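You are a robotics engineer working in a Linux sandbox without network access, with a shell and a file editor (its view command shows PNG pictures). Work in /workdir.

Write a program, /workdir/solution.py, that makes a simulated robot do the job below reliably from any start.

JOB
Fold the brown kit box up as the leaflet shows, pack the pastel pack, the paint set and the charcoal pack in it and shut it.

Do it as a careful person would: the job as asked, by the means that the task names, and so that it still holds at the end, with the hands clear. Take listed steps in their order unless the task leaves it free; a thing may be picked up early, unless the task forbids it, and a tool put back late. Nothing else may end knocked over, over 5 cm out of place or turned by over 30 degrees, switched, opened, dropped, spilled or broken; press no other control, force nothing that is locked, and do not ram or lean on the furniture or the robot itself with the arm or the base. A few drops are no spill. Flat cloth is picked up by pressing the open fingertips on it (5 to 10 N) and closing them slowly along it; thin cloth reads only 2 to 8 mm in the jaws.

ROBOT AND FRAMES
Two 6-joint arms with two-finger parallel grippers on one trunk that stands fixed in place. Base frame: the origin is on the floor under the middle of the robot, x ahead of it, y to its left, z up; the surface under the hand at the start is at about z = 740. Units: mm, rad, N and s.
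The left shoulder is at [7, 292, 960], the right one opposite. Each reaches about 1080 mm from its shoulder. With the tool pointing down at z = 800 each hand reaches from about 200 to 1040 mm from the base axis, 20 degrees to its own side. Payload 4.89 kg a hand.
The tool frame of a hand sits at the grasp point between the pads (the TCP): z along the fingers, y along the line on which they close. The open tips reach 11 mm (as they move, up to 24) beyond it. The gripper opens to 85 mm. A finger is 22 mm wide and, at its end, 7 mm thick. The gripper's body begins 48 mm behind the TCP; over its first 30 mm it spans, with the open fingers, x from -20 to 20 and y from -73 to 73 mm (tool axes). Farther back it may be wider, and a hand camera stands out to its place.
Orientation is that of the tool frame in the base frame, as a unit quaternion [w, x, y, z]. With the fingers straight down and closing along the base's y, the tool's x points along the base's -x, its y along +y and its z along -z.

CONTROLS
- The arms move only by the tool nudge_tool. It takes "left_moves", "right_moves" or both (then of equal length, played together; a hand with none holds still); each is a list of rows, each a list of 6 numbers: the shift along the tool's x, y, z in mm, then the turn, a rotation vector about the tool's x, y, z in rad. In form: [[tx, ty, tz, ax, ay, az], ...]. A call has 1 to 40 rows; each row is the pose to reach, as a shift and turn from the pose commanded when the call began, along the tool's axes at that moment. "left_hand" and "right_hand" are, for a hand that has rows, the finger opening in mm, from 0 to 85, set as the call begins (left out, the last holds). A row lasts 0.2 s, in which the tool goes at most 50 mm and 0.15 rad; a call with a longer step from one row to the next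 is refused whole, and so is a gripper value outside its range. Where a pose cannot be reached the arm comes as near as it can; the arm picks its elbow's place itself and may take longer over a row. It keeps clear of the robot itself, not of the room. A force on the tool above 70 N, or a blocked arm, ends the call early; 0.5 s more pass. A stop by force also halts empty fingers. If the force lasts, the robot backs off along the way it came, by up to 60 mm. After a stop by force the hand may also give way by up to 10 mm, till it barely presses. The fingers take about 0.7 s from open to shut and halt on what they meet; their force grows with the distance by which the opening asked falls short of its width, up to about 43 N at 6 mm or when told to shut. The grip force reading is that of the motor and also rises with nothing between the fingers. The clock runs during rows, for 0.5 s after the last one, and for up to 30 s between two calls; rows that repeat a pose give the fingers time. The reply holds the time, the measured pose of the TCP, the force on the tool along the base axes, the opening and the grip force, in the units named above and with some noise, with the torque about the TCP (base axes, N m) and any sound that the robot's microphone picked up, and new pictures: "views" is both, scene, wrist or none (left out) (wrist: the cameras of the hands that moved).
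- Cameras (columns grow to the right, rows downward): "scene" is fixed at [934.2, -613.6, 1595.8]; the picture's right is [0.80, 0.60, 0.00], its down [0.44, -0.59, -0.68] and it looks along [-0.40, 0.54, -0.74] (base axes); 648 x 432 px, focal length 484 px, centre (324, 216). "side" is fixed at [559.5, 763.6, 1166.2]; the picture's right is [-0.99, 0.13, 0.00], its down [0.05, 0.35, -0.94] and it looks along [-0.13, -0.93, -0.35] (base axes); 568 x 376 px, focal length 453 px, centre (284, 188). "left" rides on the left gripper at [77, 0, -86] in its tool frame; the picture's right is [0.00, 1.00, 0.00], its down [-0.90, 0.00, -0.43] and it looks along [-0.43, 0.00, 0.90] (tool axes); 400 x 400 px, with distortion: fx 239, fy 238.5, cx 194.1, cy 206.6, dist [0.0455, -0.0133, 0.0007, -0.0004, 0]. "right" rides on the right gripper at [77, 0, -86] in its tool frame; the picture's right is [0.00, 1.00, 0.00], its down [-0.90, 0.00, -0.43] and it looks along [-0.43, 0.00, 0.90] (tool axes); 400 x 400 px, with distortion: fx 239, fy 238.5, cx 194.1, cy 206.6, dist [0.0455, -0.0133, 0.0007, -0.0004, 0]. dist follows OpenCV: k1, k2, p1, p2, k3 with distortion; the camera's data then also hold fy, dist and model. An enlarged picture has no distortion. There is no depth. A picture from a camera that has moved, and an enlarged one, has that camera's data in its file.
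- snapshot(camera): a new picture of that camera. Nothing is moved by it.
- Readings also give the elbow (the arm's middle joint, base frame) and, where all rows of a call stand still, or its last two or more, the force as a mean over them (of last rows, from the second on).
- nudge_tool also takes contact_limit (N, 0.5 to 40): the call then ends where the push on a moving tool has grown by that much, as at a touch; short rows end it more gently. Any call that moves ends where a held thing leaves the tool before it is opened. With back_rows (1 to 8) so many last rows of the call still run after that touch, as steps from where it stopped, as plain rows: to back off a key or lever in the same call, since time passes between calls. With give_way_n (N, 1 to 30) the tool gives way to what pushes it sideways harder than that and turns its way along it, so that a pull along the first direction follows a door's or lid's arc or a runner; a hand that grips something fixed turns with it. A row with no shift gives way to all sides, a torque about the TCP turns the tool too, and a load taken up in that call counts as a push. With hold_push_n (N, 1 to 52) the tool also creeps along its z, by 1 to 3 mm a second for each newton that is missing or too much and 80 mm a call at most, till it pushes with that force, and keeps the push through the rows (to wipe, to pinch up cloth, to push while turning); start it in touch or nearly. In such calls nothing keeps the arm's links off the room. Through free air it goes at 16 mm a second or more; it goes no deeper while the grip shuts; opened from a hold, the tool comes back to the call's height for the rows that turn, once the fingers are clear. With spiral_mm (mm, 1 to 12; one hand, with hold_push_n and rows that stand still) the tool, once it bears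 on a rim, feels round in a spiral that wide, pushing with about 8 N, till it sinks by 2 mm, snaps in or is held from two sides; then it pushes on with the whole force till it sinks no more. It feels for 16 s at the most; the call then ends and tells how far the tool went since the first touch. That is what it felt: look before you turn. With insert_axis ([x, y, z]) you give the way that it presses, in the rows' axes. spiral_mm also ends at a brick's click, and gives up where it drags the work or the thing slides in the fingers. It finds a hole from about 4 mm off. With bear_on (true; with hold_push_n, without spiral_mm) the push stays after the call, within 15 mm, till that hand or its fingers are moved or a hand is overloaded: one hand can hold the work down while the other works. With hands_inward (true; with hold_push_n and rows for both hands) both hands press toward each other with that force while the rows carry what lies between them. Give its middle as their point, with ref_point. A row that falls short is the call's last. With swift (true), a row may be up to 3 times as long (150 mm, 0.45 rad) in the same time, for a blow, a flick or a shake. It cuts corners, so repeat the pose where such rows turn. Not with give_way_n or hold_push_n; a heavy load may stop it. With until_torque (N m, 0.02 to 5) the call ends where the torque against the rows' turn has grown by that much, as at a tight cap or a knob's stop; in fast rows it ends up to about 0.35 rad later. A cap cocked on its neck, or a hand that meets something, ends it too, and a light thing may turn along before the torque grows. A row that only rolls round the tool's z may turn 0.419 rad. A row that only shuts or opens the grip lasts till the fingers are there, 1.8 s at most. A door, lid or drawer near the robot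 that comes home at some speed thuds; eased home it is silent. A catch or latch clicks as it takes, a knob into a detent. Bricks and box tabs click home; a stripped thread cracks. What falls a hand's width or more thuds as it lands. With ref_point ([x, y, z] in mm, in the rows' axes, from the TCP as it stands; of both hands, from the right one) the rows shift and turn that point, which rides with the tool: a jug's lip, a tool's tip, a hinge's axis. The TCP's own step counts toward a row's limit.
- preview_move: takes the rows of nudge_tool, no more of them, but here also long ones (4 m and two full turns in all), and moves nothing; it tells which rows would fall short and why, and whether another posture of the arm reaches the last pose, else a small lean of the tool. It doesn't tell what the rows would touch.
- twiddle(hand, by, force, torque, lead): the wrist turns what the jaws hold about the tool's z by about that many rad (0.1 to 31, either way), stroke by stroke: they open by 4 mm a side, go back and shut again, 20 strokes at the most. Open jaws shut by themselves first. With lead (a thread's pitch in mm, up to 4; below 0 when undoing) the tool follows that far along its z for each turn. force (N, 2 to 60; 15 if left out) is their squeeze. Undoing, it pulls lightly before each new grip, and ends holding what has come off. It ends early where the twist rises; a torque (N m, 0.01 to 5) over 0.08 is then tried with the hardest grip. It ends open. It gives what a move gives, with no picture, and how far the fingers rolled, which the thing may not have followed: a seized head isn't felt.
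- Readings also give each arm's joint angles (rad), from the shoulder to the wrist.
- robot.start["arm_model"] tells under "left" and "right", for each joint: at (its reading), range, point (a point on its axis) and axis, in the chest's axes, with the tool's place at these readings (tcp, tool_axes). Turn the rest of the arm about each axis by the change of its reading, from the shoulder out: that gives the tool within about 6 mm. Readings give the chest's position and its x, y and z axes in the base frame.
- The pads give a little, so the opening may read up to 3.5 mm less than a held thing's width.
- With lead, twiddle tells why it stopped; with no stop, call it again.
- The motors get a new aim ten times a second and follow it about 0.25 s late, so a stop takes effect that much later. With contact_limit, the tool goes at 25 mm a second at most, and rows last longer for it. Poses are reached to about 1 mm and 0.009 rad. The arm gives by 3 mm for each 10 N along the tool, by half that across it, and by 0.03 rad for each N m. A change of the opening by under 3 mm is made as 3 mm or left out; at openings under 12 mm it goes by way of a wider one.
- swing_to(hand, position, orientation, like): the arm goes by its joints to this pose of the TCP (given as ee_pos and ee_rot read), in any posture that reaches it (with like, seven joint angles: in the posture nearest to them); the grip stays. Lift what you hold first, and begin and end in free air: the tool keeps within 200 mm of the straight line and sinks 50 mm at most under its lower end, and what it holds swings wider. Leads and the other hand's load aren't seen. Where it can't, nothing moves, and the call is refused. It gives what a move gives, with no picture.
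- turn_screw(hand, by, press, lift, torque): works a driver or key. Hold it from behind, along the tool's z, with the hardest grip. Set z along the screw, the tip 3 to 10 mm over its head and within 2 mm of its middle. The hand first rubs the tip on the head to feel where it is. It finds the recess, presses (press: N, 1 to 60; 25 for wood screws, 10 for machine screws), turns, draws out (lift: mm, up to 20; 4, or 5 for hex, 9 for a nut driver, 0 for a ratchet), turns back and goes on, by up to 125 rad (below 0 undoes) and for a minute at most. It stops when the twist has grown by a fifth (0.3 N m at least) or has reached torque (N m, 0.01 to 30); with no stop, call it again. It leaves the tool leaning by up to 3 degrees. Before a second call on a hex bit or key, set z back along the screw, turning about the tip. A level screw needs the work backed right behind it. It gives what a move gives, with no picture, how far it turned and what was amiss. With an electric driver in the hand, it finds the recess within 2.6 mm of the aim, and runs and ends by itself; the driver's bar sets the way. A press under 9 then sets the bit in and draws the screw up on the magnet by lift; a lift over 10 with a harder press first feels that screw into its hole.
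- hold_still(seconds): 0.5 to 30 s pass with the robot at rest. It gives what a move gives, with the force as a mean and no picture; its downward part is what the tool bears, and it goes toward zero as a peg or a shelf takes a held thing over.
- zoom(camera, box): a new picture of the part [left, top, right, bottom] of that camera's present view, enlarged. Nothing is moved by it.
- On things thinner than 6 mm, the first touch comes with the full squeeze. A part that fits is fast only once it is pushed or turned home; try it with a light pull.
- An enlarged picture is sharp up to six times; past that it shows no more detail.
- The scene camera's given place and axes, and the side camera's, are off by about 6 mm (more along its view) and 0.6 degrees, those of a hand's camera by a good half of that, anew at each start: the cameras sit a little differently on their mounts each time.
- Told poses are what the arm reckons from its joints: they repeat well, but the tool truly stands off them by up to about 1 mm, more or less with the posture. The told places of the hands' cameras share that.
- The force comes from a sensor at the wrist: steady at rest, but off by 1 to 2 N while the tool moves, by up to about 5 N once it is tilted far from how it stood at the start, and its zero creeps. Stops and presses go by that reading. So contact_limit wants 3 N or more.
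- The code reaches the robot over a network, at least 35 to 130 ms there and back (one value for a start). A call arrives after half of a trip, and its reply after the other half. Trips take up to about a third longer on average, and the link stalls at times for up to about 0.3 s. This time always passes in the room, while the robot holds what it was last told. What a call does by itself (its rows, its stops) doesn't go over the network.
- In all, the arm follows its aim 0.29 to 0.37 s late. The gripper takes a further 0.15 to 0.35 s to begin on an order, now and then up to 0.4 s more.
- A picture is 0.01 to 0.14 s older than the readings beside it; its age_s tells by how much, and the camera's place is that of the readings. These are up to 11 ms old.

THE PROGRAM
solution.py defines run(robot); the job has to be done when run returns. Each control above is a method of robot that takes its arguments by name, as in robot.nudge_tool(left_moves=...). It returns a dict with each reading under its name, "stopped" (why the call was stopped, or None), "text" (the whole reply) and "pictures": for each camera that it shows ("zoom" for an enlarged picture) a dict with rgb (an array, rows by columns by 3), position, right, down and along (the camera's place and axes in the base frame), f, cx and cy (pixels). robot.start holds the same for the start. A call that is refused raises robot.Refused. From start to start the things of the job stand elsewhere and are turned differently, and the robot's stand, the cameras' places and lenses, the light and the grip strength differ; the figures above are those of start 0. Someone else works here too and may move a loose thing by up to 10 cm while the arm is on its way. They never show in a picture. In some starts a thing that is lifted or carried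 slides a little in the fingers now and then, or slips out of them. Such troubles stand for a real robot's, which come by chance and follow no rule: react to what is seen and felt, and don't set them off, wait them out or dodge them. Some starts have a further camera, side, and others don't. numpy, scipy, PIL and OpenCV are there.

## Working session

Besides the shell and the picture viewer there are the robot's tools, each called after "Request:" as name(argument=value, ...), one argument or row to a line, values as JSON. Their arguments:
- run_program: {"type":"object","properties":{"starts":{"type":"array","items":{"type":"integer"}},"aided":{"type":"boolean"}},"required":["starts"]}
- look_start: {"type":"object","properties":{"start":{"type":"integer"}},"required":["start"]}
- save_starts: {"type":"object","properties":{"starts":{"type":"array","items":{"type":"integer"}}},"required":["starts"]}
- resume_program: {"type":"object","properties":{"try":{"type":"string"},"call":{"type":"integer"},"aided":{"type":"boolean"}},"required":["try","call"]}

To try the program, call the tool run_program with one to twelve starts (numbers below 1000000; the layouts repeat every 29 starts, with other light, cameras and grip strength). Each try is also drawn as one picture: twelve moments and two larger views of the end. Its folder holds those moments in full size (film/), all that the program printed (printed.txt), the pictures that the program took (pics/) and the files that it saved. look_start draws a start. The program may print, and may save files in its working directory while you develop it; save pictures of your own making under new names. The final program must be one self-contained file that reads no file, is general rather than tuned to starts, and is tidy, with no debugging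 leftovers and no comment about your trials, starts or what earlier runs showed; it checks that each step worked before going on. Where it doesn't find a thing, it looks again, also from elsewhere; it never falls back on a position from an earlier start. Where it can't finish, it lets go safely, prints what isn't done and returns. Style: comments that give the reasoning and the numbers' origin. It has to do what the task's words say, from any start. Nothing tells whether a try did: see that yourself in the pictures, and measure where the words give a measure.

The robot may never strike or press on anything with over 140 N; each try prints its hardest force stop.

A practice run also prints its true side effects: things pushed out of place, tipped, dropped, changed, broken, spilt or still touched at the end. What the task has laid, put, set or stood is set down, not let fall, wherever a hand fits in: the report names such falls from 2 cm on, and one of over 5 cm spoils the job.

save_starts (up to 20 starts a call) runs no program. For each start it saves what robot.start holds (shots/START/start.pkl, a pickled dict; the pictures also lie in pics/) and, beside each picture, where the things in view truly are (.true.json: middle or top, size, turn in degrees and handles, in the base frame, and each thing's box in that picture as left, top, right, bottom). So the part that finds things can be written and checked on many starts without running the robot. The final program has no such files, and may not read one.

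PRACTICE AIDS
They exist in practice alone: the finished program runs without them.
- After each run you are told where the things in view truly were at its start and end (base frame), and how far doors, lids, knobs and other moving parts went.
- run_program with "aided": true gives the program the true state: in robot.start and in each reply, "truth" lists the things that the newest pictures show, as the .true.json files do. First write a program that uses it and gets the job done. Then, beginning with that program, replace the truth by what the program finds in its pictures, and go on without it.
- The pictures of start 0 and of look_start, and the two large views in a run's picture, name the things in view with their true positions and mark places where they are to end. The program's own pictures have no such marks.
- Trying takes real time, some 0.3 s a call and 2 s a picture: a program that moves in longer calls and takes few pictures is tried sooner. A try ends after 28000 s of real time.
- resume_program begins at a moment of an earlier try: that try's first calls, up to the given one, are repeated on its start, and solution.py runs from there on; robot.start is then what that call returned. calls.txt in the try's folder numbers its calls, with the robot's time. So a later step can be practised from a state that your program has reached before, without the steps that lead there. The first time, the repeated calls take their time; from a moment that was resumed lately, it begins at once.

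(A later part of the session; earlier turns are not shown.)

```bash
cd /workdir && cat src/b_vision.py
```

```text
# ---------------------------------------------------------------------------------- vision

class View:
    """One picture, with how much each pixel looks like the table, the card and each pack."""

    def __init__(self, camera, data, white=None):
        """white: the table's colour in this camera; left out, this picture has to show mostly table."""
        self.camera, self.data = camera, data
        self.told = np.array(data["position"], float), np.array([data[k] for k in ("right", "down", "along")], float)
        self.mount(np.zeros(6))
        rgb = cv2.GaussianBlur(data["rgb"].astype(np.float32), (0, 0), 0.7) + 4
        self.free = np.ones(rgb.shape[:2], np.float32)
        if camera in HANDS:
            self.free[228:] = 0     # the hand's own fingertips begin at row 237
        # Every camera has its own colour cast, so colours count relative to the grey table's.
        self.white = self.table_colour(rgb) if white is None else white
        self.rgb = rgb / self.white
        r, g, b = np.moveaxis(np.log(self.rgb), 2, 0)
        self.light = (r + g + b) / 3
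        red, yellow = r - g, g - b
        # Card has about 0.17 of red and 0.26 of yellow. In shade, lit by other card, it is
        # browner still, and so is the table beside it.
        brown = red + yellow
        card = ramp(brown - 0.12 * ramp(self.light, -0.4, -1.4), 0.12, 0.32) * ramp(red - yellow, 0.25, 0.10)
        # Both effects mark off panels that face different ways.
        self.shade = 1.5 * np.clip(brown, 0, 1) - 0.6 * self.light
        grey = ramp(np.hypot(red, yellow), 0.16, 0.08)
        # Dark means darker than a light ground close by, which a broad shadow or the floor is not.
        size = int(60 * data["f"] / max(self.place[2] - TABLE - 90, 100))
        around = cv2.morphologyEx(self.light, cv2.MORPH_CLOSE, np.ones((size, size)))
        dark = (ramp(self.light - np.minimum(around, 0.1), -0.25, -0.55) * ramp(around, -0.8, -0.5)
                * ramp(np.hypot(red, yellow), 0.30, 0.18))
        self.table = grey * (1 - dark) * ramp(self.light, -0.85, -0.55) * self.free
        r, g, b = np.moveaxis(self.rgb, 2, 0)
        # For each thing: a likeness from 0 to 1, and a tone that mixes linearly across its edges.
        self.likeness, self.tone = {}, {}
        for name, likeness, tone in (("box", card, r - b),
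                                     ("pastel pack", ramp(-red - yellow, 0.15, 0.45), b - r),
                                     ("paint set", ramp(red - yellow, 0.15, 0.40) * (red > 0.15), r - g),
                                     ("charcoal pack", dark, -g)):
            self.likeness[name], self.tone[name] = (likeness * self.free).astype(np.float32), tone

    def mount(self, error):
        """Correct the told pose by a shift (mm) and a turn (degrees) in the camera's own axes."""
        place, axes = self.told
        self.place = place + error[:3] @ axes
        self.axes = Rotation.from_rotvec(error[3:], degrees=True).as_matrix() @ axes

    def pixels(self, points):
        d = self.data
        x, y, z = np.moveaxis((points - self.place) @ self.axes.T, -1, 0)
        z = np.maximum(z, 1.0)
        x, y = np.clip(x / z, -1.6, 1.6), np.clip(y / z, -1.6, 1.6)
        k1, k2, p1, p2, k3 = d.get("dist", np.zeros(5))
        r2 = x * x + y * y
        gain = 1 + r2 * (k1 + r2 * (k2 + r2 * k3))
        x, y = (x * gain + 2 * p1 * x * y + p2 * (r2 + 2 * x * x),
                y * gain + 2 * p2 * x * y + p1 * (r2 + 2 * y * y))
        return np.stack([d["cx"] + d["f"] * x, d["cy"] + d.get("fy", d["f"]) * y], -1)

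    @staticmethod
    def read(image, pixels):
        """The image at these pixels (a 2-D array of them); zero outside the picture."""
        return cv2.remap(image, pixels.astype(np.float32), None, cv2.INTER_LINEAR, borderValue=0)

    def table_colour(self, rgb):
        """The commonest of the greyer, lighter colours over the part of the table in reach."""
        grid = np.stack(np.meshgrid(np.arange(240, 760, 6.0), np.arange(-480, 400, 6.0), TABLE), -1)[:, :, 0]
        pixels = self.pixels(grid)
        colours = self.read(rgb, pixels)[self.read(self.free, pixels) > 0.99]
        if len(colours) < 200:
            colours = rgb.reshape(-1, 3)
        colours = colours[colours.sum(1) > 0.55 * np.percentile(colours.sum(1), 85)]
        warmth = np.log(colours[:, 0] / colours[:, 2])
        return np.median(colours[np.abs(warmth - np.percentile(warmth, 15)) < 0.08], axis=0)


class Edges:
    """The edge points of a thing that one view should show, and what lies just beyond them."""

    def __init__(self, thing, state, view, margin=2.0):
        """margin: pixels from an edge at which its two sides are read; 2 is just clear of the blur."""
        self.thing, self.view = thing, view
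        rot, shift = thing.frames(state)
        own = thing.owner
        points, along, out = (np.einsum("nij,nj->ni", rot[own], a) for a in (thing.points, thing.along, thing.out))
        points += shift[own]
        across = unit(np.cross(along, points - view.place))
        across *= np.sign(np.sum(across * out, 1))[:, None]
        normals = rot[:, :, 2]
        facing = np.sum(across * normals[own], 1)
        depth = np.linalg.norm(points - view.place, axis=1)
        aside = across * (depth * margin / view.data["f"] + np.abs(facing) * thing.thickness / 2)[:, None]

        corners = np.einsum("fij,fkj->fki", rot, thing.corners) + shift[:, None] - view.place
        walls = np.cross(corners, np.roll(corners, -1, 1))

        def first_hit(targets):
            rays = unit(targets - view.place)
            sides = np.einsum("fkj,nj->nfk", walls, rays, optimize=True)
            with np.errstate(divide="ignore", invalid="ignore"):
                reach = np.sum(corners[:, 0] * normals, 1) / (rays @ normals.T)
            reach[~((sides.min(2) >= 0) | (sides.max(2) <= 0)) | ~(reach > 0)] = np.inf
            return reach.argmin(1), reach.min(1)

        (inside, near), (beyond, far) = first_hit(points - aside), first_hit(points + aside)
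        outline = np.isinf(far)
        bent = np.abs(np.sum(normals[own] * normals[beyond], 1)) < cos(25)
        keep = (inside == own) & np.isfinite(near) & (outline | (far > depth - 4) & (bent | (far > depth + 8)))
        sides = view.pixels(np.stack([points - aside, points + aside], 1))
        keep &= (view.read(view.free, sides) > 0.99).all(1)
        self.owner, self.outline = own[keep], outline[keep]
        # Of the card's two faces, the one that stands out farther makes the outline.
        face = (outline * np.sign(facing) * thing.thickness / 2)[:, None]
        self.flat = (thing.points + face * UP)[keep]
        self.sides, self.at = sides[keep], view.pixels((points + face * normals[own])[keep])
        # Points that crowd together in the picture share one vote.
        spacing = thing.SPACING * view.data["f"] / depth[keep]
        self.share = 1 / np.maximum(1 - cdist(self.at, self.at) / spacing, 0).sum(0)

    def evidence(self):
        """For each point, from -1 to 1, whether the picture has this edge there."""
        if not len(self.owner):
            return np.zeros(0)
        view = self.view
        mine, table, shade = (view.read(image, self.sides).T for image in
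                              (view.likeness[self.thing.name], view.table, view.shade))
        # Something that is neither table nor the thing may hide it, and counts for nothing.
        against_table = mine[0] * (1 - mine[1]) - 0.5 * (table[0] + mine[1])
        step = ramp(np.abs(shade[0] - shade[1]), 0.04, 0.3)
        within = 0.7 * (step - 0.3) * mine[0] * mine[1] - 0.5 * (table[0] + table[1])
        return self.share * np.where(self.outline, against_table, within)

    def locate(self, span):
        """Search span pixels to either side of each point for its edge, to a fraction of a pixel."""
        view, name = self.view, self.thing.name
        self.weight = np.zeros(len(self.owner))
        self.found = self.at
        self.normal = unit(self.sides[:, 1] - self.sides[:, 0])
        if not len(self.owner):
            return self
        steps = np.arange(-span - 2, span + 2.1, 0.5)
        line = self.found[:, None] + steps[:, None] * self.normal[:, None]
        tone, shade, mine, free = (view.read(image, line) for image in
                                   (view.tone[name], view.shade, view.likeness[name], view.free))
        slope = np.where(self.outline[:, None], tone[:, 2:-6] - tone[:, 6:-2], np.abs(shade[:, 2:-6] - shade[:, 6:-2]))
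        fits = mine[:, :-8] * np.where(self.outline[:, None], 1 - mine[:, 8:], mine[:, 8:]) * (free[:, 8:] > 0.99)
        k = np.clip((slope * (fits > 0.4)).argmax(1), 1, slope.shape[1] - 2)
        rows = np.arange(len(k))
        before, peak, after = (slope[rows, k + i] for i in (-1, 0, 1))
        offset = steps[k + 4] + 0.25 * np.clip((after - before) / np.maximum(2 * peak - before - after, 1e-6), -2, 2)
        self.found = self.found + offset[:, None] * self.normal
        good = (fits[rows, k] > 0.4) & (peak >= np.maximum(before, after)) & (self.outline | (peak > 0.08))
        # An edge within the outline is doubled by the card's cut face, so it is trusted less.
        self.weight = good * np.where(self.outline, 1.0, 0.5) * np.sqrt(self.share)
        return self

    def misfit(self, frames):
        rot, shift = frames
        points = np.einsum("nij,nj->ni", rot[self.owner], self.flat) + shift[self.owner]
        return self.weight * np.sum((self.view.pixels(points) - self.found) * self.normal, 1)


POSE = ["x", "y", "yaw"]


def agreement(thing, views):
    """The mean evidence for the thing's outline: about 0.8 where it fits, below 0 where not."""
    edges = [Edges(thing, thing.state, view) for view in views]
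    return float(sum(e.evidence()[e.outline].sum() for e in edges) / (sum(e.share[e.outline].sum() for e in edges) + 10))


def scan(thing, views, guesses, margin=2.0):
    """Adopt the one of these sets of hinge angles for which the pictures hold the most evidence."""
    def score(guess):
        return sum(Edges(thing, {**thing.state, **guess}, view, margin).evidence().sum() for view in views)
    thing.state.update(max(guesses, key=score))


def refine(thing, views, free, mounts=None, spans=(5, 3, 2)):
    """Fit the free parts of the state to the edges; with mounts, fit the cameras' errors too."""
    cameras = sorted({view.camera for view in views}) if mounts is not None else []
    # The cameras' errors are told to be about 3.5 mm and 0.35 degrees; the rest is loosely held.
    spread = np.r_[[5.0] * len(free), np.tile([3.0] * 3 + [0.35] * 3, len(cameras))]
    values = np.concatenate([[thing[k] for k in free]] + [mounts[c] for c in cameras])
    prior = np.r_[values[:len(free)], np.zeros(6 * len(cameras))]

    def assume(values):
        thing.state.update(zip(free, map(float, values)))
        for camera, error in zip(cameras, values[len(free):].reshape(-1, 6)):
            mounts[camera] = error.copy()
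            for view in views:
                if view.camera == camera:
                    view.mount(error)

    def misfits(values):
        assume(values)
        frames = thing.frames(thing.state)
        return np.concatenate([e.misfit(frames) for e in edges] + [(values - prior) / spread])

    for span in spans:
        edges = [Edges(thing, thing.state, view).locate(span) for view in views]
        values = least_squares(misfits, values, loss="soft_l1", f_scale=0.4, x_scale=spread, max_nfev=12).x
        assume(values)


def search(thing, views, middle, reach, yaws, count=1):
    """The count poses, within reach of middle, in which the thing's silhouette fits the pictures best.

    Each picture is laid on the level of the thing's first panel and the silhouette is slid
    over it: the thing's colour should fill it, and be missing from a rim around it.
    """
    cell = 4.0 if thing.name == "box" else 3.0
    level = TABLE + thing.level
    size = np.linalg.norm(thing.to_own(thing.outlines())[..., :2], axis=-1).max()
    half, moves = int(1.25 * size / cell) + 8, int(reach / cell)
    axis = np.arange(-half - moves, half + moves + 1) * cell
    grid = np.stack(np.meshgrid(middle[0] + axis, middle[1] + axis, level), -1)[:, :, 0]
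    maps = []
    for view in views:
        pixels = view.pixels(grid)
        mine = cv2.morphologyEx(view.read(view.likeness[thing.name], pixels), cv2.MORPH_CLOSE, np.ones((5, 5)))
        maps.append(mine - 0.5 * (1 - mine) * view.read(view.free, pixels))
    scores = np.zeros((len(yaws), 2 * moves + 1, 2 * moves + 1), np.float32)
    for score, yaw in zip(scores, yaws):
        outlines = thing.outlines({**thing.state, "x": middle[0], "y": middle[1], "yaw": yaw})
        for view, seen in zip(views, maps):
            rays = outlines - view.place
            shadow = view.place + rays * (level - view.place[2]) / np.minimum(rays[..., 2:], -1.0)
            shape = np.zeros((2 * half + 1,) * 2, np.uint8)
            for outline in shadow:
                cv2.fillConvexPoly(shape, np.int32(16 * ((outline[:, :2] - middle) / cell + half)), 1, shift=4)
            rim = cv2.dilate(shape, np.ones((11, 11))) - cv2.dilate(shape, np.ones((3, 3)))
            template = shape / max(shape.sum(), 1) - 0.7 * rim / max(rim.sum(), 1)
            score += cv2.matchTemplate(seen, template.astype(np.float32), cv2.TM_CCORR)
    poses = []
    for _ in range(count):
        k, row, col = np.unravel_index(scores.argmax(), scores.shape)
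        poses.append(dict(x=middle[0] + (col - moves) * cell, y=middle[1] + (row - moves) * cell, yaw=yaws[k]))
        scores[:, max(row - 12, 0):row + 13, max(col - 12, 0):col + 13] = -np.inf
    return poses
```

```bash
cd /workdir && cat src/c_arm.py
```

```text
# ------------------------------------------------------------------------------------ arms

DOWN = np.diag([-1.0, 1.0, -1.0])       # fingers straight down, camera toward the robot
CAMERA = np.array([77.0, 0.0, -86.0])   # the hand camera's place in the tool frame
FINGER = 11.0                           # half a finger's width


def tip_length(gap):
    """How far the fingertips reach beyond the TCP: they swing on links 57 mm long."""
    return np.sqrt(57.0 ** 2 - (gap / 2 - 6) ** 2) - 33.1


def attitude(facing, lean=(0, 0)):
    """The tool with its camera on the heading facing, and the wrist leaning by the level vector lean."""
    tilt = Rotation.from_rotvec(np.cross(UP, [*lean[:2], 0.0]), degrees=True).as_matrix()
    return tilt @ turn(UP, facing - 180) @ DOWN


def facing_and_lean(rot):
    """The inverse of attitude."""
    wrist = -rot[:, 2]
    lean = unit(wrist[:2]) * np.degrees(np.arccos(np.clip(wrist[2], -1, 1)))
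    upright = (attitude(180, lean) @ DOWN).T @ rot
    return np.degrees(np.arctan2(upright[1, 0], upright[0, 0])), lean


def turn_between(a, b):
    return Rotation.from_matrix(a.T @ b).as_rotvec()


class Arm:
    """One arm, moved by poses (position, rotation matrix) of its TCP in the base frame."""

    def __init__(self, robot, name):
        self.robot, self.name, self.reply = robot, name, robot.start
        self.aim = self.pose        # rows count from the commanded pose, so it is kept track of

    @property
    def pose(self):
        w, x, y, z = self.reply[f"{self.name}_ee_rot"]
        return np.array(self.reply[f"{self.name}_ee_pos"], float), Rotation.from_quat([x, y, z, w]).as_matrix()

    @property
    def force(self):
        return np.array(self.reply[f"{self.name}_wrist_force"], float)

    @property
    def gap(self):
        return self.reply[f"{self.name}_finger_gap"]

    def rows(self, poses):
        place, rot = self.aim
        return [np.r_[(p - place) @ rot, turn_between(rot, r)].tolist() for p, r in poses]

    def move(self, poses, step=40.0, gap=None, touch=None, spin=0.14, **options):
        """Go through the poses, by at most step mm and spin rad a row. True if it ended at a touch."""
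        path = []
        for (p0, r0), (p1, r1) in zip([self.aim] + poses, poses):
            twist = turn_between(r0, r1)
            n = int(max(np.linalg.norm(p1 - p0) / step, np.linalg.norm(twist) / spin) + 0.999) or 1
            path += [(p0 + (p1 - p0) * k / n, r0 @ Rotation.from_rotvec(twist * k / n).as_matrix())
                     for k in range(1, n + 1)]
        if touch is not None:
            options["contact_limit"] = touch
        if gap is not None:
            options[f"{self.name}_hand"] = float(gap)
        for first in range(0, len(path), 40):
            part = path[first:first + 40]
            self.reply = self.robot.nudge_tool(**{f"{self.name}_moves": self.rows(part)}, **options)
            why = self.reply["stopped"]
            self.aim = self.pose if why else part[-1]
            if why and touch is not None and "as much as was asked" in why:
                return True
            if why and "left the tool" not in why:
                raise Setback(f"the {self.name} arm was stopped")
            if why:
                return False
        return False

    def feel(self, poses, step=5.0, limit=5.0, **options):
        """A move through what should be free air."""
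        if self.move(poses, step, touch=limit, **options):
            raise Setback(f"the {self.name} hand met something")

    def grip(self, gap):
        self.move([self.aim] * 3, gap=gap)

    def wait(self, seconds):
        self.reply = self.robot.hold_still(seconds=seconds)

    def lift(self, height):
        """Rise straight up till the fingertips are at this height over the table."""
        place, rot = self.aim
        rise = TABLE + height + tip_length(0) - place[2]
        if rise > 1:
            self.move([(place + rise * UP, rot)], 25)
            self.aim = self.pose

    def travel(self, ways, height, gap=None):
        """Go, at this height or above, to the first pose of the first way that the arm can follow.

        The wrist rolls only 175 degrees to either side, and the arm has to stay clear of the
        robot, so each way is previewed with the roll going round the short way, then the long.
        Returns the index of the way taken.
        """
        self.lift(height)
        start, rot = self.aim
        facing, lean = facing_and_lean(rot)
        for index, way in enumerate(ways):
            goal, goal_rot = way[0]
            goal_facing, goal_lean = facing_and_lean(goal_rot)
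            over = np.r_[goal[:2], max(goal[2], TABLE + height + tip_length(0))]
            short = wrap(goal_facing - facing)
            for roll in (short, short - np.copysign(360, short)):
                route = [(start + (over - start) * t, attitude(facing + roll * t, lean + (goal_lean - lean) * t))
                         for t in np.linspace(0, 1, 3 + int(abs(roll) / 45))[1:]]
                preview = self.robot.preview_move(**{f"{self.name}_moves": self.rows(route + way)})
                if "fall short" not in preview["text"]:
                    # The repeated rows let the arm, which follows 0.3 s late, catch up at the corner.
                    self.move(route + route[-1:] + [way[0]] * 2, gap=gap)
                    self.aim = self.pose
                    if np.linalg.norm(self.aim[0] - goal) > 12:
                        raise Setback(f"the {self.name} arm fell short")
                    return index
        raise Setback(f"the {self.name} arm cannot get there")
```

```bash
cd /workdir && sed -n 1,420p src/d_job.py
```

```text
# --------------------------------------------------------------------------------- the job

def patch(middle, angle, length, width):
    """The corners of a level rectangle."""
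    return np.array([np.asarray(middle)[:2] + (a * length * heading(angle) + b * width * heading(angle + 90))[:2] / 2
                     for a, b in ((1, 1), (-1, 1), (-1, -1), (1, -1))])


def clearance(a, b):
    """The widest gap between two convex outlines, seen from above; below 0 where they overlap."""
    a, b = a[:, :2], b[:, :2]
    sides = np.vstack([a - np.roll(a, 1, 0), b - np.roll(b, 1, 0)])
    sides = sides[np.linalg.norm(sides, axis=1) > 1e-3]
    normals = unit(sides[:, ::-1] * [1, -1]).T
    return np.maximum((a @ normals).min(0) - (b @ normals).max(0), (b @ normals).min(0) - (a @ normals).max(0)).max()


def angles(hinge, low, high, step=3):
    return [{hinge: float(a)} for a in np.arange(low, high + 0.1, step)]


def roll_angles(total):
    """How a bend divides between the two creases of the 5 mm wall top: the outer one gives first."""
    top = float(np.interp(total, [0, 100, 180], [0, 10, 88]))
    return {"top": top, "inner": total - top}


class Job:
    TRIES = 6

    def __init__(self, robot):
        self.robot = robot
        self.arms = {hand: Arm(robot, hand) for hand in HANDS}
        self.mounts = {hand: np.zeros(6) for hand in HANDS}
        self.whites = {}                # the table's colour in each hand's first, high picture
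        self.box = Thing("box", box_panels(), CARD / 2, CARD)
        self.packs = [Pack("pastel pack", 95, 48, 18), Pack("paint set", 80, 52, 17), Pack("charcoal pack", 100, 32, 16)]
        self.loose = list(self.packs)   # those not yet in the box
        self.overviews = []             # pictures of the table around the blank
        self.height = 125.0             # of the fingertips in transit: the front wall unrolled stands 110
        self.holder = None              # (hand, spot) while a fingertip holds the card down
        self.parked = set()
        self.carrying = None            # (hand, pack)
        self.grasp_offset = 0.0         # of the fingers from the carried pack's middle, along it
        self.peaks = {}                 # how far each crease was last bent

    # ---- places

    def pose(self, point, facing, lean=(0, 0), x=0.0, y=0.0, gap=0.0):
        """The TCP's pose that puts the point (x, y) of the fingertips' plane at a point of the box frame."""
        rot = turn(UP, self.box["yaw"]) @ attitude(facing, lean)
        return self.box.to_base(point) - rot @ [x, y, tip_length(gap)], rot

    def tip(self, hand, x=0.0):
        place, rot = self.arms[hand].pose
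        return self.box.to_own(place + rot @ [x, 0, tip_length(0)])

    def travel(self, hand, ways, gap=None, height=None):
        self.parked.discard(hand)
        if self.holder and self.holder[0] == hand:
            self.holder = None
        return self.arms[hand].travel(ways, height or self.height, gap)

    def park(self, hand):
        """Stand the hand off on its own side, clear of the other arm's work."""
        if hand not in self.parked:
            s = SIGN[hand]
            place = np.array([430, self.box["y"] + 330 * s, TABLE + 280])
            self.travel(hand, [[(place + [dx, 0, 0], attitude(90 * s + 30 * s))] for dx in (0, 60)])
            self.parked.add(hand)

    @property
    def front_hand(self):
        """The arms must not cross, so each end of the box goes to the arm toward which it is turned."""
        return "right" if sin(self.box["yaw"]) > 0 else "left"

    # ---- looking

    def picture(self, hand):
        view = View(hand, self.robot.snapshot(camera=hand)["pictures"][hand], self.whites.get(hand))
        self.whites[hand] = view.white
        view.mount(self.mounts[hand])
        return view

    def look(self, hand, target, distance=250, tilt=25, azimuth=None):
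        """A picture of a point of the box frame, from that far, that tilted and (by default) the hand's side."""
        def eye_pose(azimuth):
            # The middle of what the fingers leave free lies 7.5 degrees off the tool's axis.
            rot = turn(UP, self.box["yaw"]) @ attitude(azimuth, (tilt - 7.5) * heading(azimuth))
            eye = self.box.to_base(target + distance * (sin(tilt) * heading(azimuth) + cos(tilt) * UP))
            return eye - rot @ CAMERA, rot
        azimuth = 90 * SIGN[hand] if azimuth is None else azimuth
        self.travel(hand, [[eye_pose(azimuth + d)] for d in (0, 20, -20, 45, -45)])
        return self.picture(hand)

    def sweep_table(self):
        """Pictures of all the table in reach, from high above."""
        views = []
        for hand, s in SIGN.items():
            for x, y in ((380, 60), (560, 60), (560, 280), (380, 280)):
                self.travel(hand, [[(np.array([x, y * s, TABLE + 360.0]), attitude(f))] for f in (180, 120 * s)])
                views.append(self.picture(hand))
            self.park(hand)
        return views

    def calibration_views(self):
        """Six pictures from each hand: the first and the last are for the packs beside the blank.

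        Opposite headings part a camera's offset from the blank's place, and unlike distances
        part its offset from its turn.
        """
        views = []
        for hand, s in SIGN.items():
            self.park(OTHER[hand])
            for target, distance, tilt, azimuth in (
                    ((0, 260 * s, 0), 450, 8, 90 * s), ((55, 0, 0), 330, 20, 90 * s), ((0, 60 * s, 0), 240, 25, 90 * s),
                    ((0, 0, 0), 300, 8, 180), ((55, 0, 0), 330, 10, -90 * s), ((0, 220 * s, 0), 430, 30, -90 * s)):
                views.append(self.look(hand, target, distance, tilt, azimuth))
        self.park("right")
        return views

    def survey(self):
        """Find the blank, and use its known outline to find how each camera sits on its hand."""
        box = self.box
        views = [View(name, data) for name, data in self.robot.start["pictures"].items()]
        for _ in range(3):
            box.state.update(*search(box, views, (480, 0), 300, np.arange(-180, 180, 5.0)))
            views = self.calibration_views()
            box.state.update(*search(box, views, (box["x"], box["y"]), 130, box["yaw"] + np.arange(-30, 31, 2.0)))
            refine(box, views, POSE, spans=(10, 6))
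            refine(box, views, POSE, self.mounts)
            if min(agreement(box, [view]) for i, view in enumerate(views) if 0 < i % 6 < 5) > 0.6:
                break
            self.mounts = {hand: np.zeros(6) for hand in HANDS}
            views = self.sweep_table()
        else:
            raise Unfinished("the kit box was not found")
        self.overviews = views
        for pack in self.packs:
            if not self.spot_pack(pack, views, (box["x"], box["y"]), 450):
                self.find_pack(pack)

    def read_box(self, views, scans=(), free=(), margin=2.0):
        """Fit the box to new pictures: try each list of guesses in scans, then fit the free hinges."""
        box, before = self.box, dict(self.box.state)
        for moved in (False, True):
            if moved:       # someone may have shifted it by up to 100 mm
                box.state.update(before)
                for reach, turns in ((130, np.arange(-45, 46, 5.0)), (30, np.arange(-6, 7, 2.0))):
                    box.state.update(*search(box, views, (box["x"], box["y"]), reach, box["yaw"] + turns))
            refine(box, views, POSE, spans=(8, 4) if moved else (5,))
            for guesses in scans:
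                scan(box, views, guesses, margin)
            refine(box, views, POSE + list(free), spans=(2 + margin, 3, 2))
            if agreement(box, views) > 0.6:
                break
        else:
            box.state.update(before)
            raise Setback("the box is not as expected")
        for pack in self.loose:
            self.spot_pack(pack, views)
        if self.holder and np.linalg.norm(self.tip(self.holder[0])[:2] - self.holder[1]) > 12:
            raise Setback("the box is not under the holding finger as planned")

    def spot_pack(self, pack, views, middle=None, reach=130):
        """Update a pack's pose if these pictures show it, at its last place or within reach of middle."""
        before = dict(pack.state)

        def fitted(pose):
            pack.state.update(pose)
            refine(pack, views, POSE, spans=(8, 4, 2))
            # Glare spoils single pictures, so the best one counts.
            return max(agreement(pack, [view]) for view in views), dict(pack.state)

        score, pose = (0, None) if middle else fitted(before)
        if score < 0.45:
            guesses = search(pack, views, middle or (before["x"], before["y"]), reach, np.arange(0, 180, 10.0), 4)
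            score, pose = max(map(fitted, guesses), key=lambda fit: fit[0])
        pack.state.update(pose if score >= 0.45 else before)
        return score >= 0.45

    def find_pack(self, pack):
        """Look for a pack from near, from other sides (it may shine), and then all over the table."""
        for _ in range(2):
            for distance, tilt, aside in ((280, 25, 0), (260, 8, 0), (300, 35, 45), (300, 35, -45), (420, 20, 180)):
                if pack["x"]:
                    place = self.box.to_own([pack["x"], pack["y"], TABLE])
                    hand = "left" if place[1] > 0 else "right"
                    self.park(OTHER[hand])
                    if self.spot_pack(pack, [self.look(hand, place, distance, tilt, (90 + aside) * SIGN[hand])]):
                        return hand
            self.spot_pack(pack, self.sweep_table(), (480, 0), 520)
        raise Unfinished(f"the {pack.name} was not found")

    # ---- trying and trying again

    def achieve(self, what, look, done, act, hold=None):
        """Look, and act till done() holds."""
        for attempt in range(self.TRIES + 1):
            try:
                if hold:
                    self.hold(*hold)
                look()
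                if done():
                    return
                if attempt < self.TRIES:
                    act()
            except Setback as setback:
                print(f"{what}: {setback}")
                self.recover()
        raise Unfinished(what)

    def recover(self):
        """Take the hands off the work and find the box again, from both sides."""
        for _ in range(2):
            try:
                self.hands_off()
                views = []
                for hand, s in SIGN.items():
                    views.append(self.look(hand, (30, 40 * s, 30), 400, 20))
                    self.park(hand)
                return self.read_box(views)
            except Setback:
                pass

    def hands_off(self):
        if self.carrying:
            self.put_aside(*self.carrying)
        # The holder leaves last, so that the other hand cannot take the card along.
        for hand in sorted(HANDS, key=lambda hand: bool(self.holder) and self.holder[0] == hand):
            arm = self.arms[hand]
            if 1.5 < arm.gap < 12:
                arm.grip(arm.gap + 20)
            self.park(hand)

    # ---- folding

    def hold(self, hand, spot, lean, push=25):
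        """Hold the card down with a closed fingertip, the wrist leaning out of the other's way."""
        if self.holder == (hand, spot):
            return
        self.park(OTHER[hand])
        arm = self.arms[hand]
        above, near = (self.pose((*spot, z), 90 * SIGN[hand], lean) for z in (70, 10))
        self.travel(hand, [[above, near]], gap=0)
        arm.feel([near])
        arm.move([near] * 8, hold_push_n=push, bear_on=True, insert_axis=(-UP @ near[1]).tolist())
        arm.aim = arm.pose[0] - 0.3 * push * UP, near[1]        # the arm gives 0.3 mm for each newton
        self.holder = hand, spot
        if arm.force[2] < push / 2:
            raise Setback("the finger does not bear on the card")

    def fold(self, hand, crease, out, length, start, peak, dwell, facing=None, radius=38):
        """Fold a panel that leaves the point crease on the heading out from the angle start to peak.

        A finger cannot get under a flat panel. It stands on the table, pushes against the cut
        edge and rises: the rubber (friction about 1.2) takes the edge along. From 40 degrees on
        it slides down the panel's back to the given radius and pushes it over.
        """
        arm, outward, facing = self.arms[hand], heading(out), out if facing is None else facing
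        x = -FINGER if facing == out else FINGER
        crease = np.array([*crease, 0.0])
        floor, bite, twist = 0.0, 2.0, 0

        def tip(distance, z):
            # Leaning 2 degrees inward puts the edge of the tip that meets the card lowest.
            return self.pose(crease + distance * outward + z * UP, facing + twist, -2 * outward, x)

        def arc(a, off=0.0, low=0.0):
            if a <= 90:
                push = np.interp(a, [35, 55], [bite, -CARD / 2])
                return tip(length * cos(a) - push + off, floor - low + length * sin(a) - (length - radius) * ramp(a, 40, 90))
            z = radius * sin(a) + CARD / 2 * (1 - cos(a)) + 1.2 * ramp(a, 150, 180)
            return tip(radius * cos(a) + CARD / 2 * sin(a), floor + z)

        start = 0.0 if start < 4 else min(start, 90)
        if start < 40:
            self.make_room([self.box.to_base(np.c_[patch(crease + (length + 18) * outward, out, 26, 26), [0] * 4])])
        ways, twists = [], (0, 6, -6, 12, -12)      # a slight twist gets the wrist off its roll limit
        for twist in twists:
            ways.append([tip(length * cos(start) + 8, length * sin(start) + 25)] + [arc(a) for a in (start, 90, peak)])
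        twist = twists[self.travel(hand, ways, gap=0)]
        if start >= 40:
            arm.feel([arc(start, 8)])
        else:
            edge, level = length * cos(start), length * sin(start) - 3
            arm.feel([tip(edge + 6, max(level, 5))] * 3)
            idle = arm.force
            if not start:
                touched = arm.move([tip(edge + 6, -6)], 2, touch=4)
                floor = self.tip(hand, x)[2]
                if not touched or abs(floor) > 3:
                    raise Setback("the finger did not land on the table")
                level = floor - 0.6
            arm.move([tip(edge + 6, level), tip(edge + 4, level)] + [tip(edge - bite, level)] * 3, 2)
            # 6 N on the edge is twice what lifting takes; the table's friction comes on top.
            while bite < 7.5:
                force = arm.force - idle
                if force @ turn(UP, self.box["yaw"]) @ outward > 6 + max(force[2], 0):
                    break
                bite += 0.8
                arm.move([tip(edge - bite, level)] * 3)
            if not start:       # squashing the tip on the table seats the edge higher on the rubber
                arm.move([tip(edge - bite, floor - z) for z in (3, 6, 6, 3, 0)])
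        low = 3 * bool(start)
        arm.move([arc(a, low=low * ramp(a, 90, 60)) for a in np.arange(start, min(peak, 60), 3)]
                 + [arc(a) for a in np.arange(max(start, 60), peak, 5)] + [arc(peak)] * 2)
        arm.wait(dwell)
        arm.move([arc(a) for a in np.arange(peak, 0.55 * peak - 15, -8)] + [arc(min(0.55 * peak - 15, 90), 6)])

    def unfold(self, hand, crease, out, length, start, goal):
        """Push a panel that was folded too far back from the inside; half of that push stays."""
        arm, outward, z = self.arms[hand], heading(out), 0.55 * length
        least = start - 2 * (start - goal) - 3

        def tip(distance, z):
            return self.pose(np.array([*crease, z]) + distance * outward, out, x=FINGER)

        inside = min(length * cos(start), 0) - 7
        end = z / np.tan(np.radians(least)) if least < 90 else length * cos(least)
        self.travel(hand, [[tip(inside, length + 15), tip(end, z)]], gap=0)
        arm.feel([tip(inside, z)])
        arm.move([tip(end - CARD / 2, z)], 3)
        arm.wait(5)
        arm.move([tip(inside, z)], 4)

    def next_peak(self, hinge, first, goal):
        """A crease keeps about 0.6 of any further bend. One that stayed low had slipped off the finger."""
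        now = self.box[hinge]
        if hinge not in self.peaks:
            self.peaks[hinge] = first
        elif now > goal - 25:
            self.peaks[hinge] = min(self.peaks[hinge] + (goal - now) / 0.6, 178)
        return self.peaks[hinge]

    def set_panel(self, hand, hinge, crease, length, window, first, dwell, look, hold, **how):
        """Fold a panel till it rests within a window of angles."""
        out, goal = self.box.panels[hinge][2], np.mean(window)

        def act():
            if self.box[hinge] > goal:
                self.unfold(hand, crease, out, length, self.box[hinge], goal)
            else:
                self.fold(hand, crease, out, length, self.box[hinge], self.next_peak(hinge, first, goal), dwell, **how)
            self.box.state[hinge] = goal

        self.achieve(f"folding the {hinge}", look, lambda: window[0] <= self.box[hinge] <= window[1], act, hold)

    def look_at(self, hand, target, *hinges, free=()):
        """A look for achieve that measures these hinges, each anywhere from flat to 150 degrees."""
        return lambda: self.read_box([self.look(hand, target)], [angles(h, 0, 150) for h in hinges], hinges + free)

    def side_hold(self, hand):
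        return OTHER[hand], (0, -35 * SIGN[hand]), (0, -22 * SIGN[hand])

    def raise_side(self, hand):
        """Just short of upright: past 90 degrees the ears would dig into the floor as they swing."""
        s, side = SIGN[hand], f"{hand} side"
        self.set_panel(hand, side, (0, SIDE_V * s), SIDE_LEN, (78, 88), 144, 15,
                       self.look_at(hand, (0, 65 * s, 25), side), self.side_hold(hand))

    def turn_ears(self, hand):
        s, side = SIGN[hand], f"{hand} side"
        ears = {-1: f"{hand} front ear", 1: f"{hand} back ear"}
        for e, ear in ears.items():
            self.achieve(f"folding the {ear}", self.look_at(hand, (0, 65 * s, 25), ear, free=(side,)),
                         lambda: self.box[ear] > 76, lambda: self.turn_ear(hand, e, ear), self.side_hold(hand))
        if self.box[side] < 85:
            self.square_side(hand)

    def turn_ear(self, hand, e, ear):
        """Sweep an ear round, low down, where pushing it hardly bends the side that it hangs on."""
        arm, s = self.arms[hand], SIGN[hand]
        corners = np.array([(a * FINGER, b * y, -z) for y, z in ((6, 0), (13, 6)) for a in (1, -1) for b in (1, -1)])

        def sweep(a, off=0.0, up=0.0):
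            along, behind = np.array([e * cos(a), -s * sin(a), 0]), np.array([e * sin(a), s * cos(a), 0])
            facing = 90 * s - e * s * np.interp(a, [0, 45, 135, 180], [0, 40, -40, 0])
            # The wrist leans away from the ear, so that only the tip touches it.
            lean = ease * np.array([np.interp(a, [0, 90, 180], [14, 10, 14]), 13]) * behind[:2]
            tips = corners @ attitude(facing, lean).T
            # The ear's lower edge rises as it passes the middle, since the side leans outward.
            z = 5 + up + np.interp(a, [0, 60, 100, 135, 160], [0, 7, 8, 2, 0]) - tips[:, 2].min()
            point = [e * EAR_U, s * 87, z] + 44 * along + (CARD / 2 + off - (tips @ behind).min()) * behind
            return self.pose(point, facing, lean)

        start, peak = max(self.box[ear] - 10, 0), self.next_peak(ear, 146, 86)
        ways, eases = [], (1.0, 0.7, 0.45)      # less lean, where the arm is cramped
        for ease in eases:
            ways.append([sweep(start, 16, 55), sweep(start, 16)] + [sweep(a) for a in np.linspace(start, peak, 7)])
        ease = eases[self.travel(hand, ways, gap=0)]
        arm.feel([sweep(start, 16)])
        self.box.state[ear] = 86.0
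        arm.feel([sweep(a) for a in np.linspace(start, peak, 26)], 40, 10)
        arm.wait(6)
        arm.move([sweep(a) for a in np.arange(peak, 59, -8)])

    def square_side(self, hand):
        """Turning the ears lets the side sag; pushed upright, it keeps half of the way."""
        arm, s = self.arms[hand], SIGN[hand]
        above, beside, upright = (self.pose((0, v * s, z), 90 * s, (0, 8 * s), -FINGER)
                                  for v, z in ((104, 70), (104, 32), (SIDE_V + 0.3, 32)))
        self.travel(hand, [[above, beside, upright]], gap=0)
        arm.move([beside, beside, upright], 4, touch=4)
        arm.wait(5)
        arm.move([beside], 5)
        self.box.state[f"{hand} side"] = (self.box[f"{hand} side"] + 90) / 2

    def close_front(self):
        """Front wall up, inner wall rolled over the ears, tabs clicked into the floor."""
        box, hand = self.box, self.front_hand
        hold = OTHER[hand], (25, 0), (25, 0), 28

        def look():
            views = [self.look(hand, (-85, 45 * SIGN[hand], 25))]
            coarse = [{"front": f, **roll_angles(t)} for f in range(0, 95, 6) for t in range(0, 181, 10)]
            self.read_box(views, [coarse], ("front", "inner"), 3.5)

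        def rolled():
            return box["top"] + box["inner"]
```

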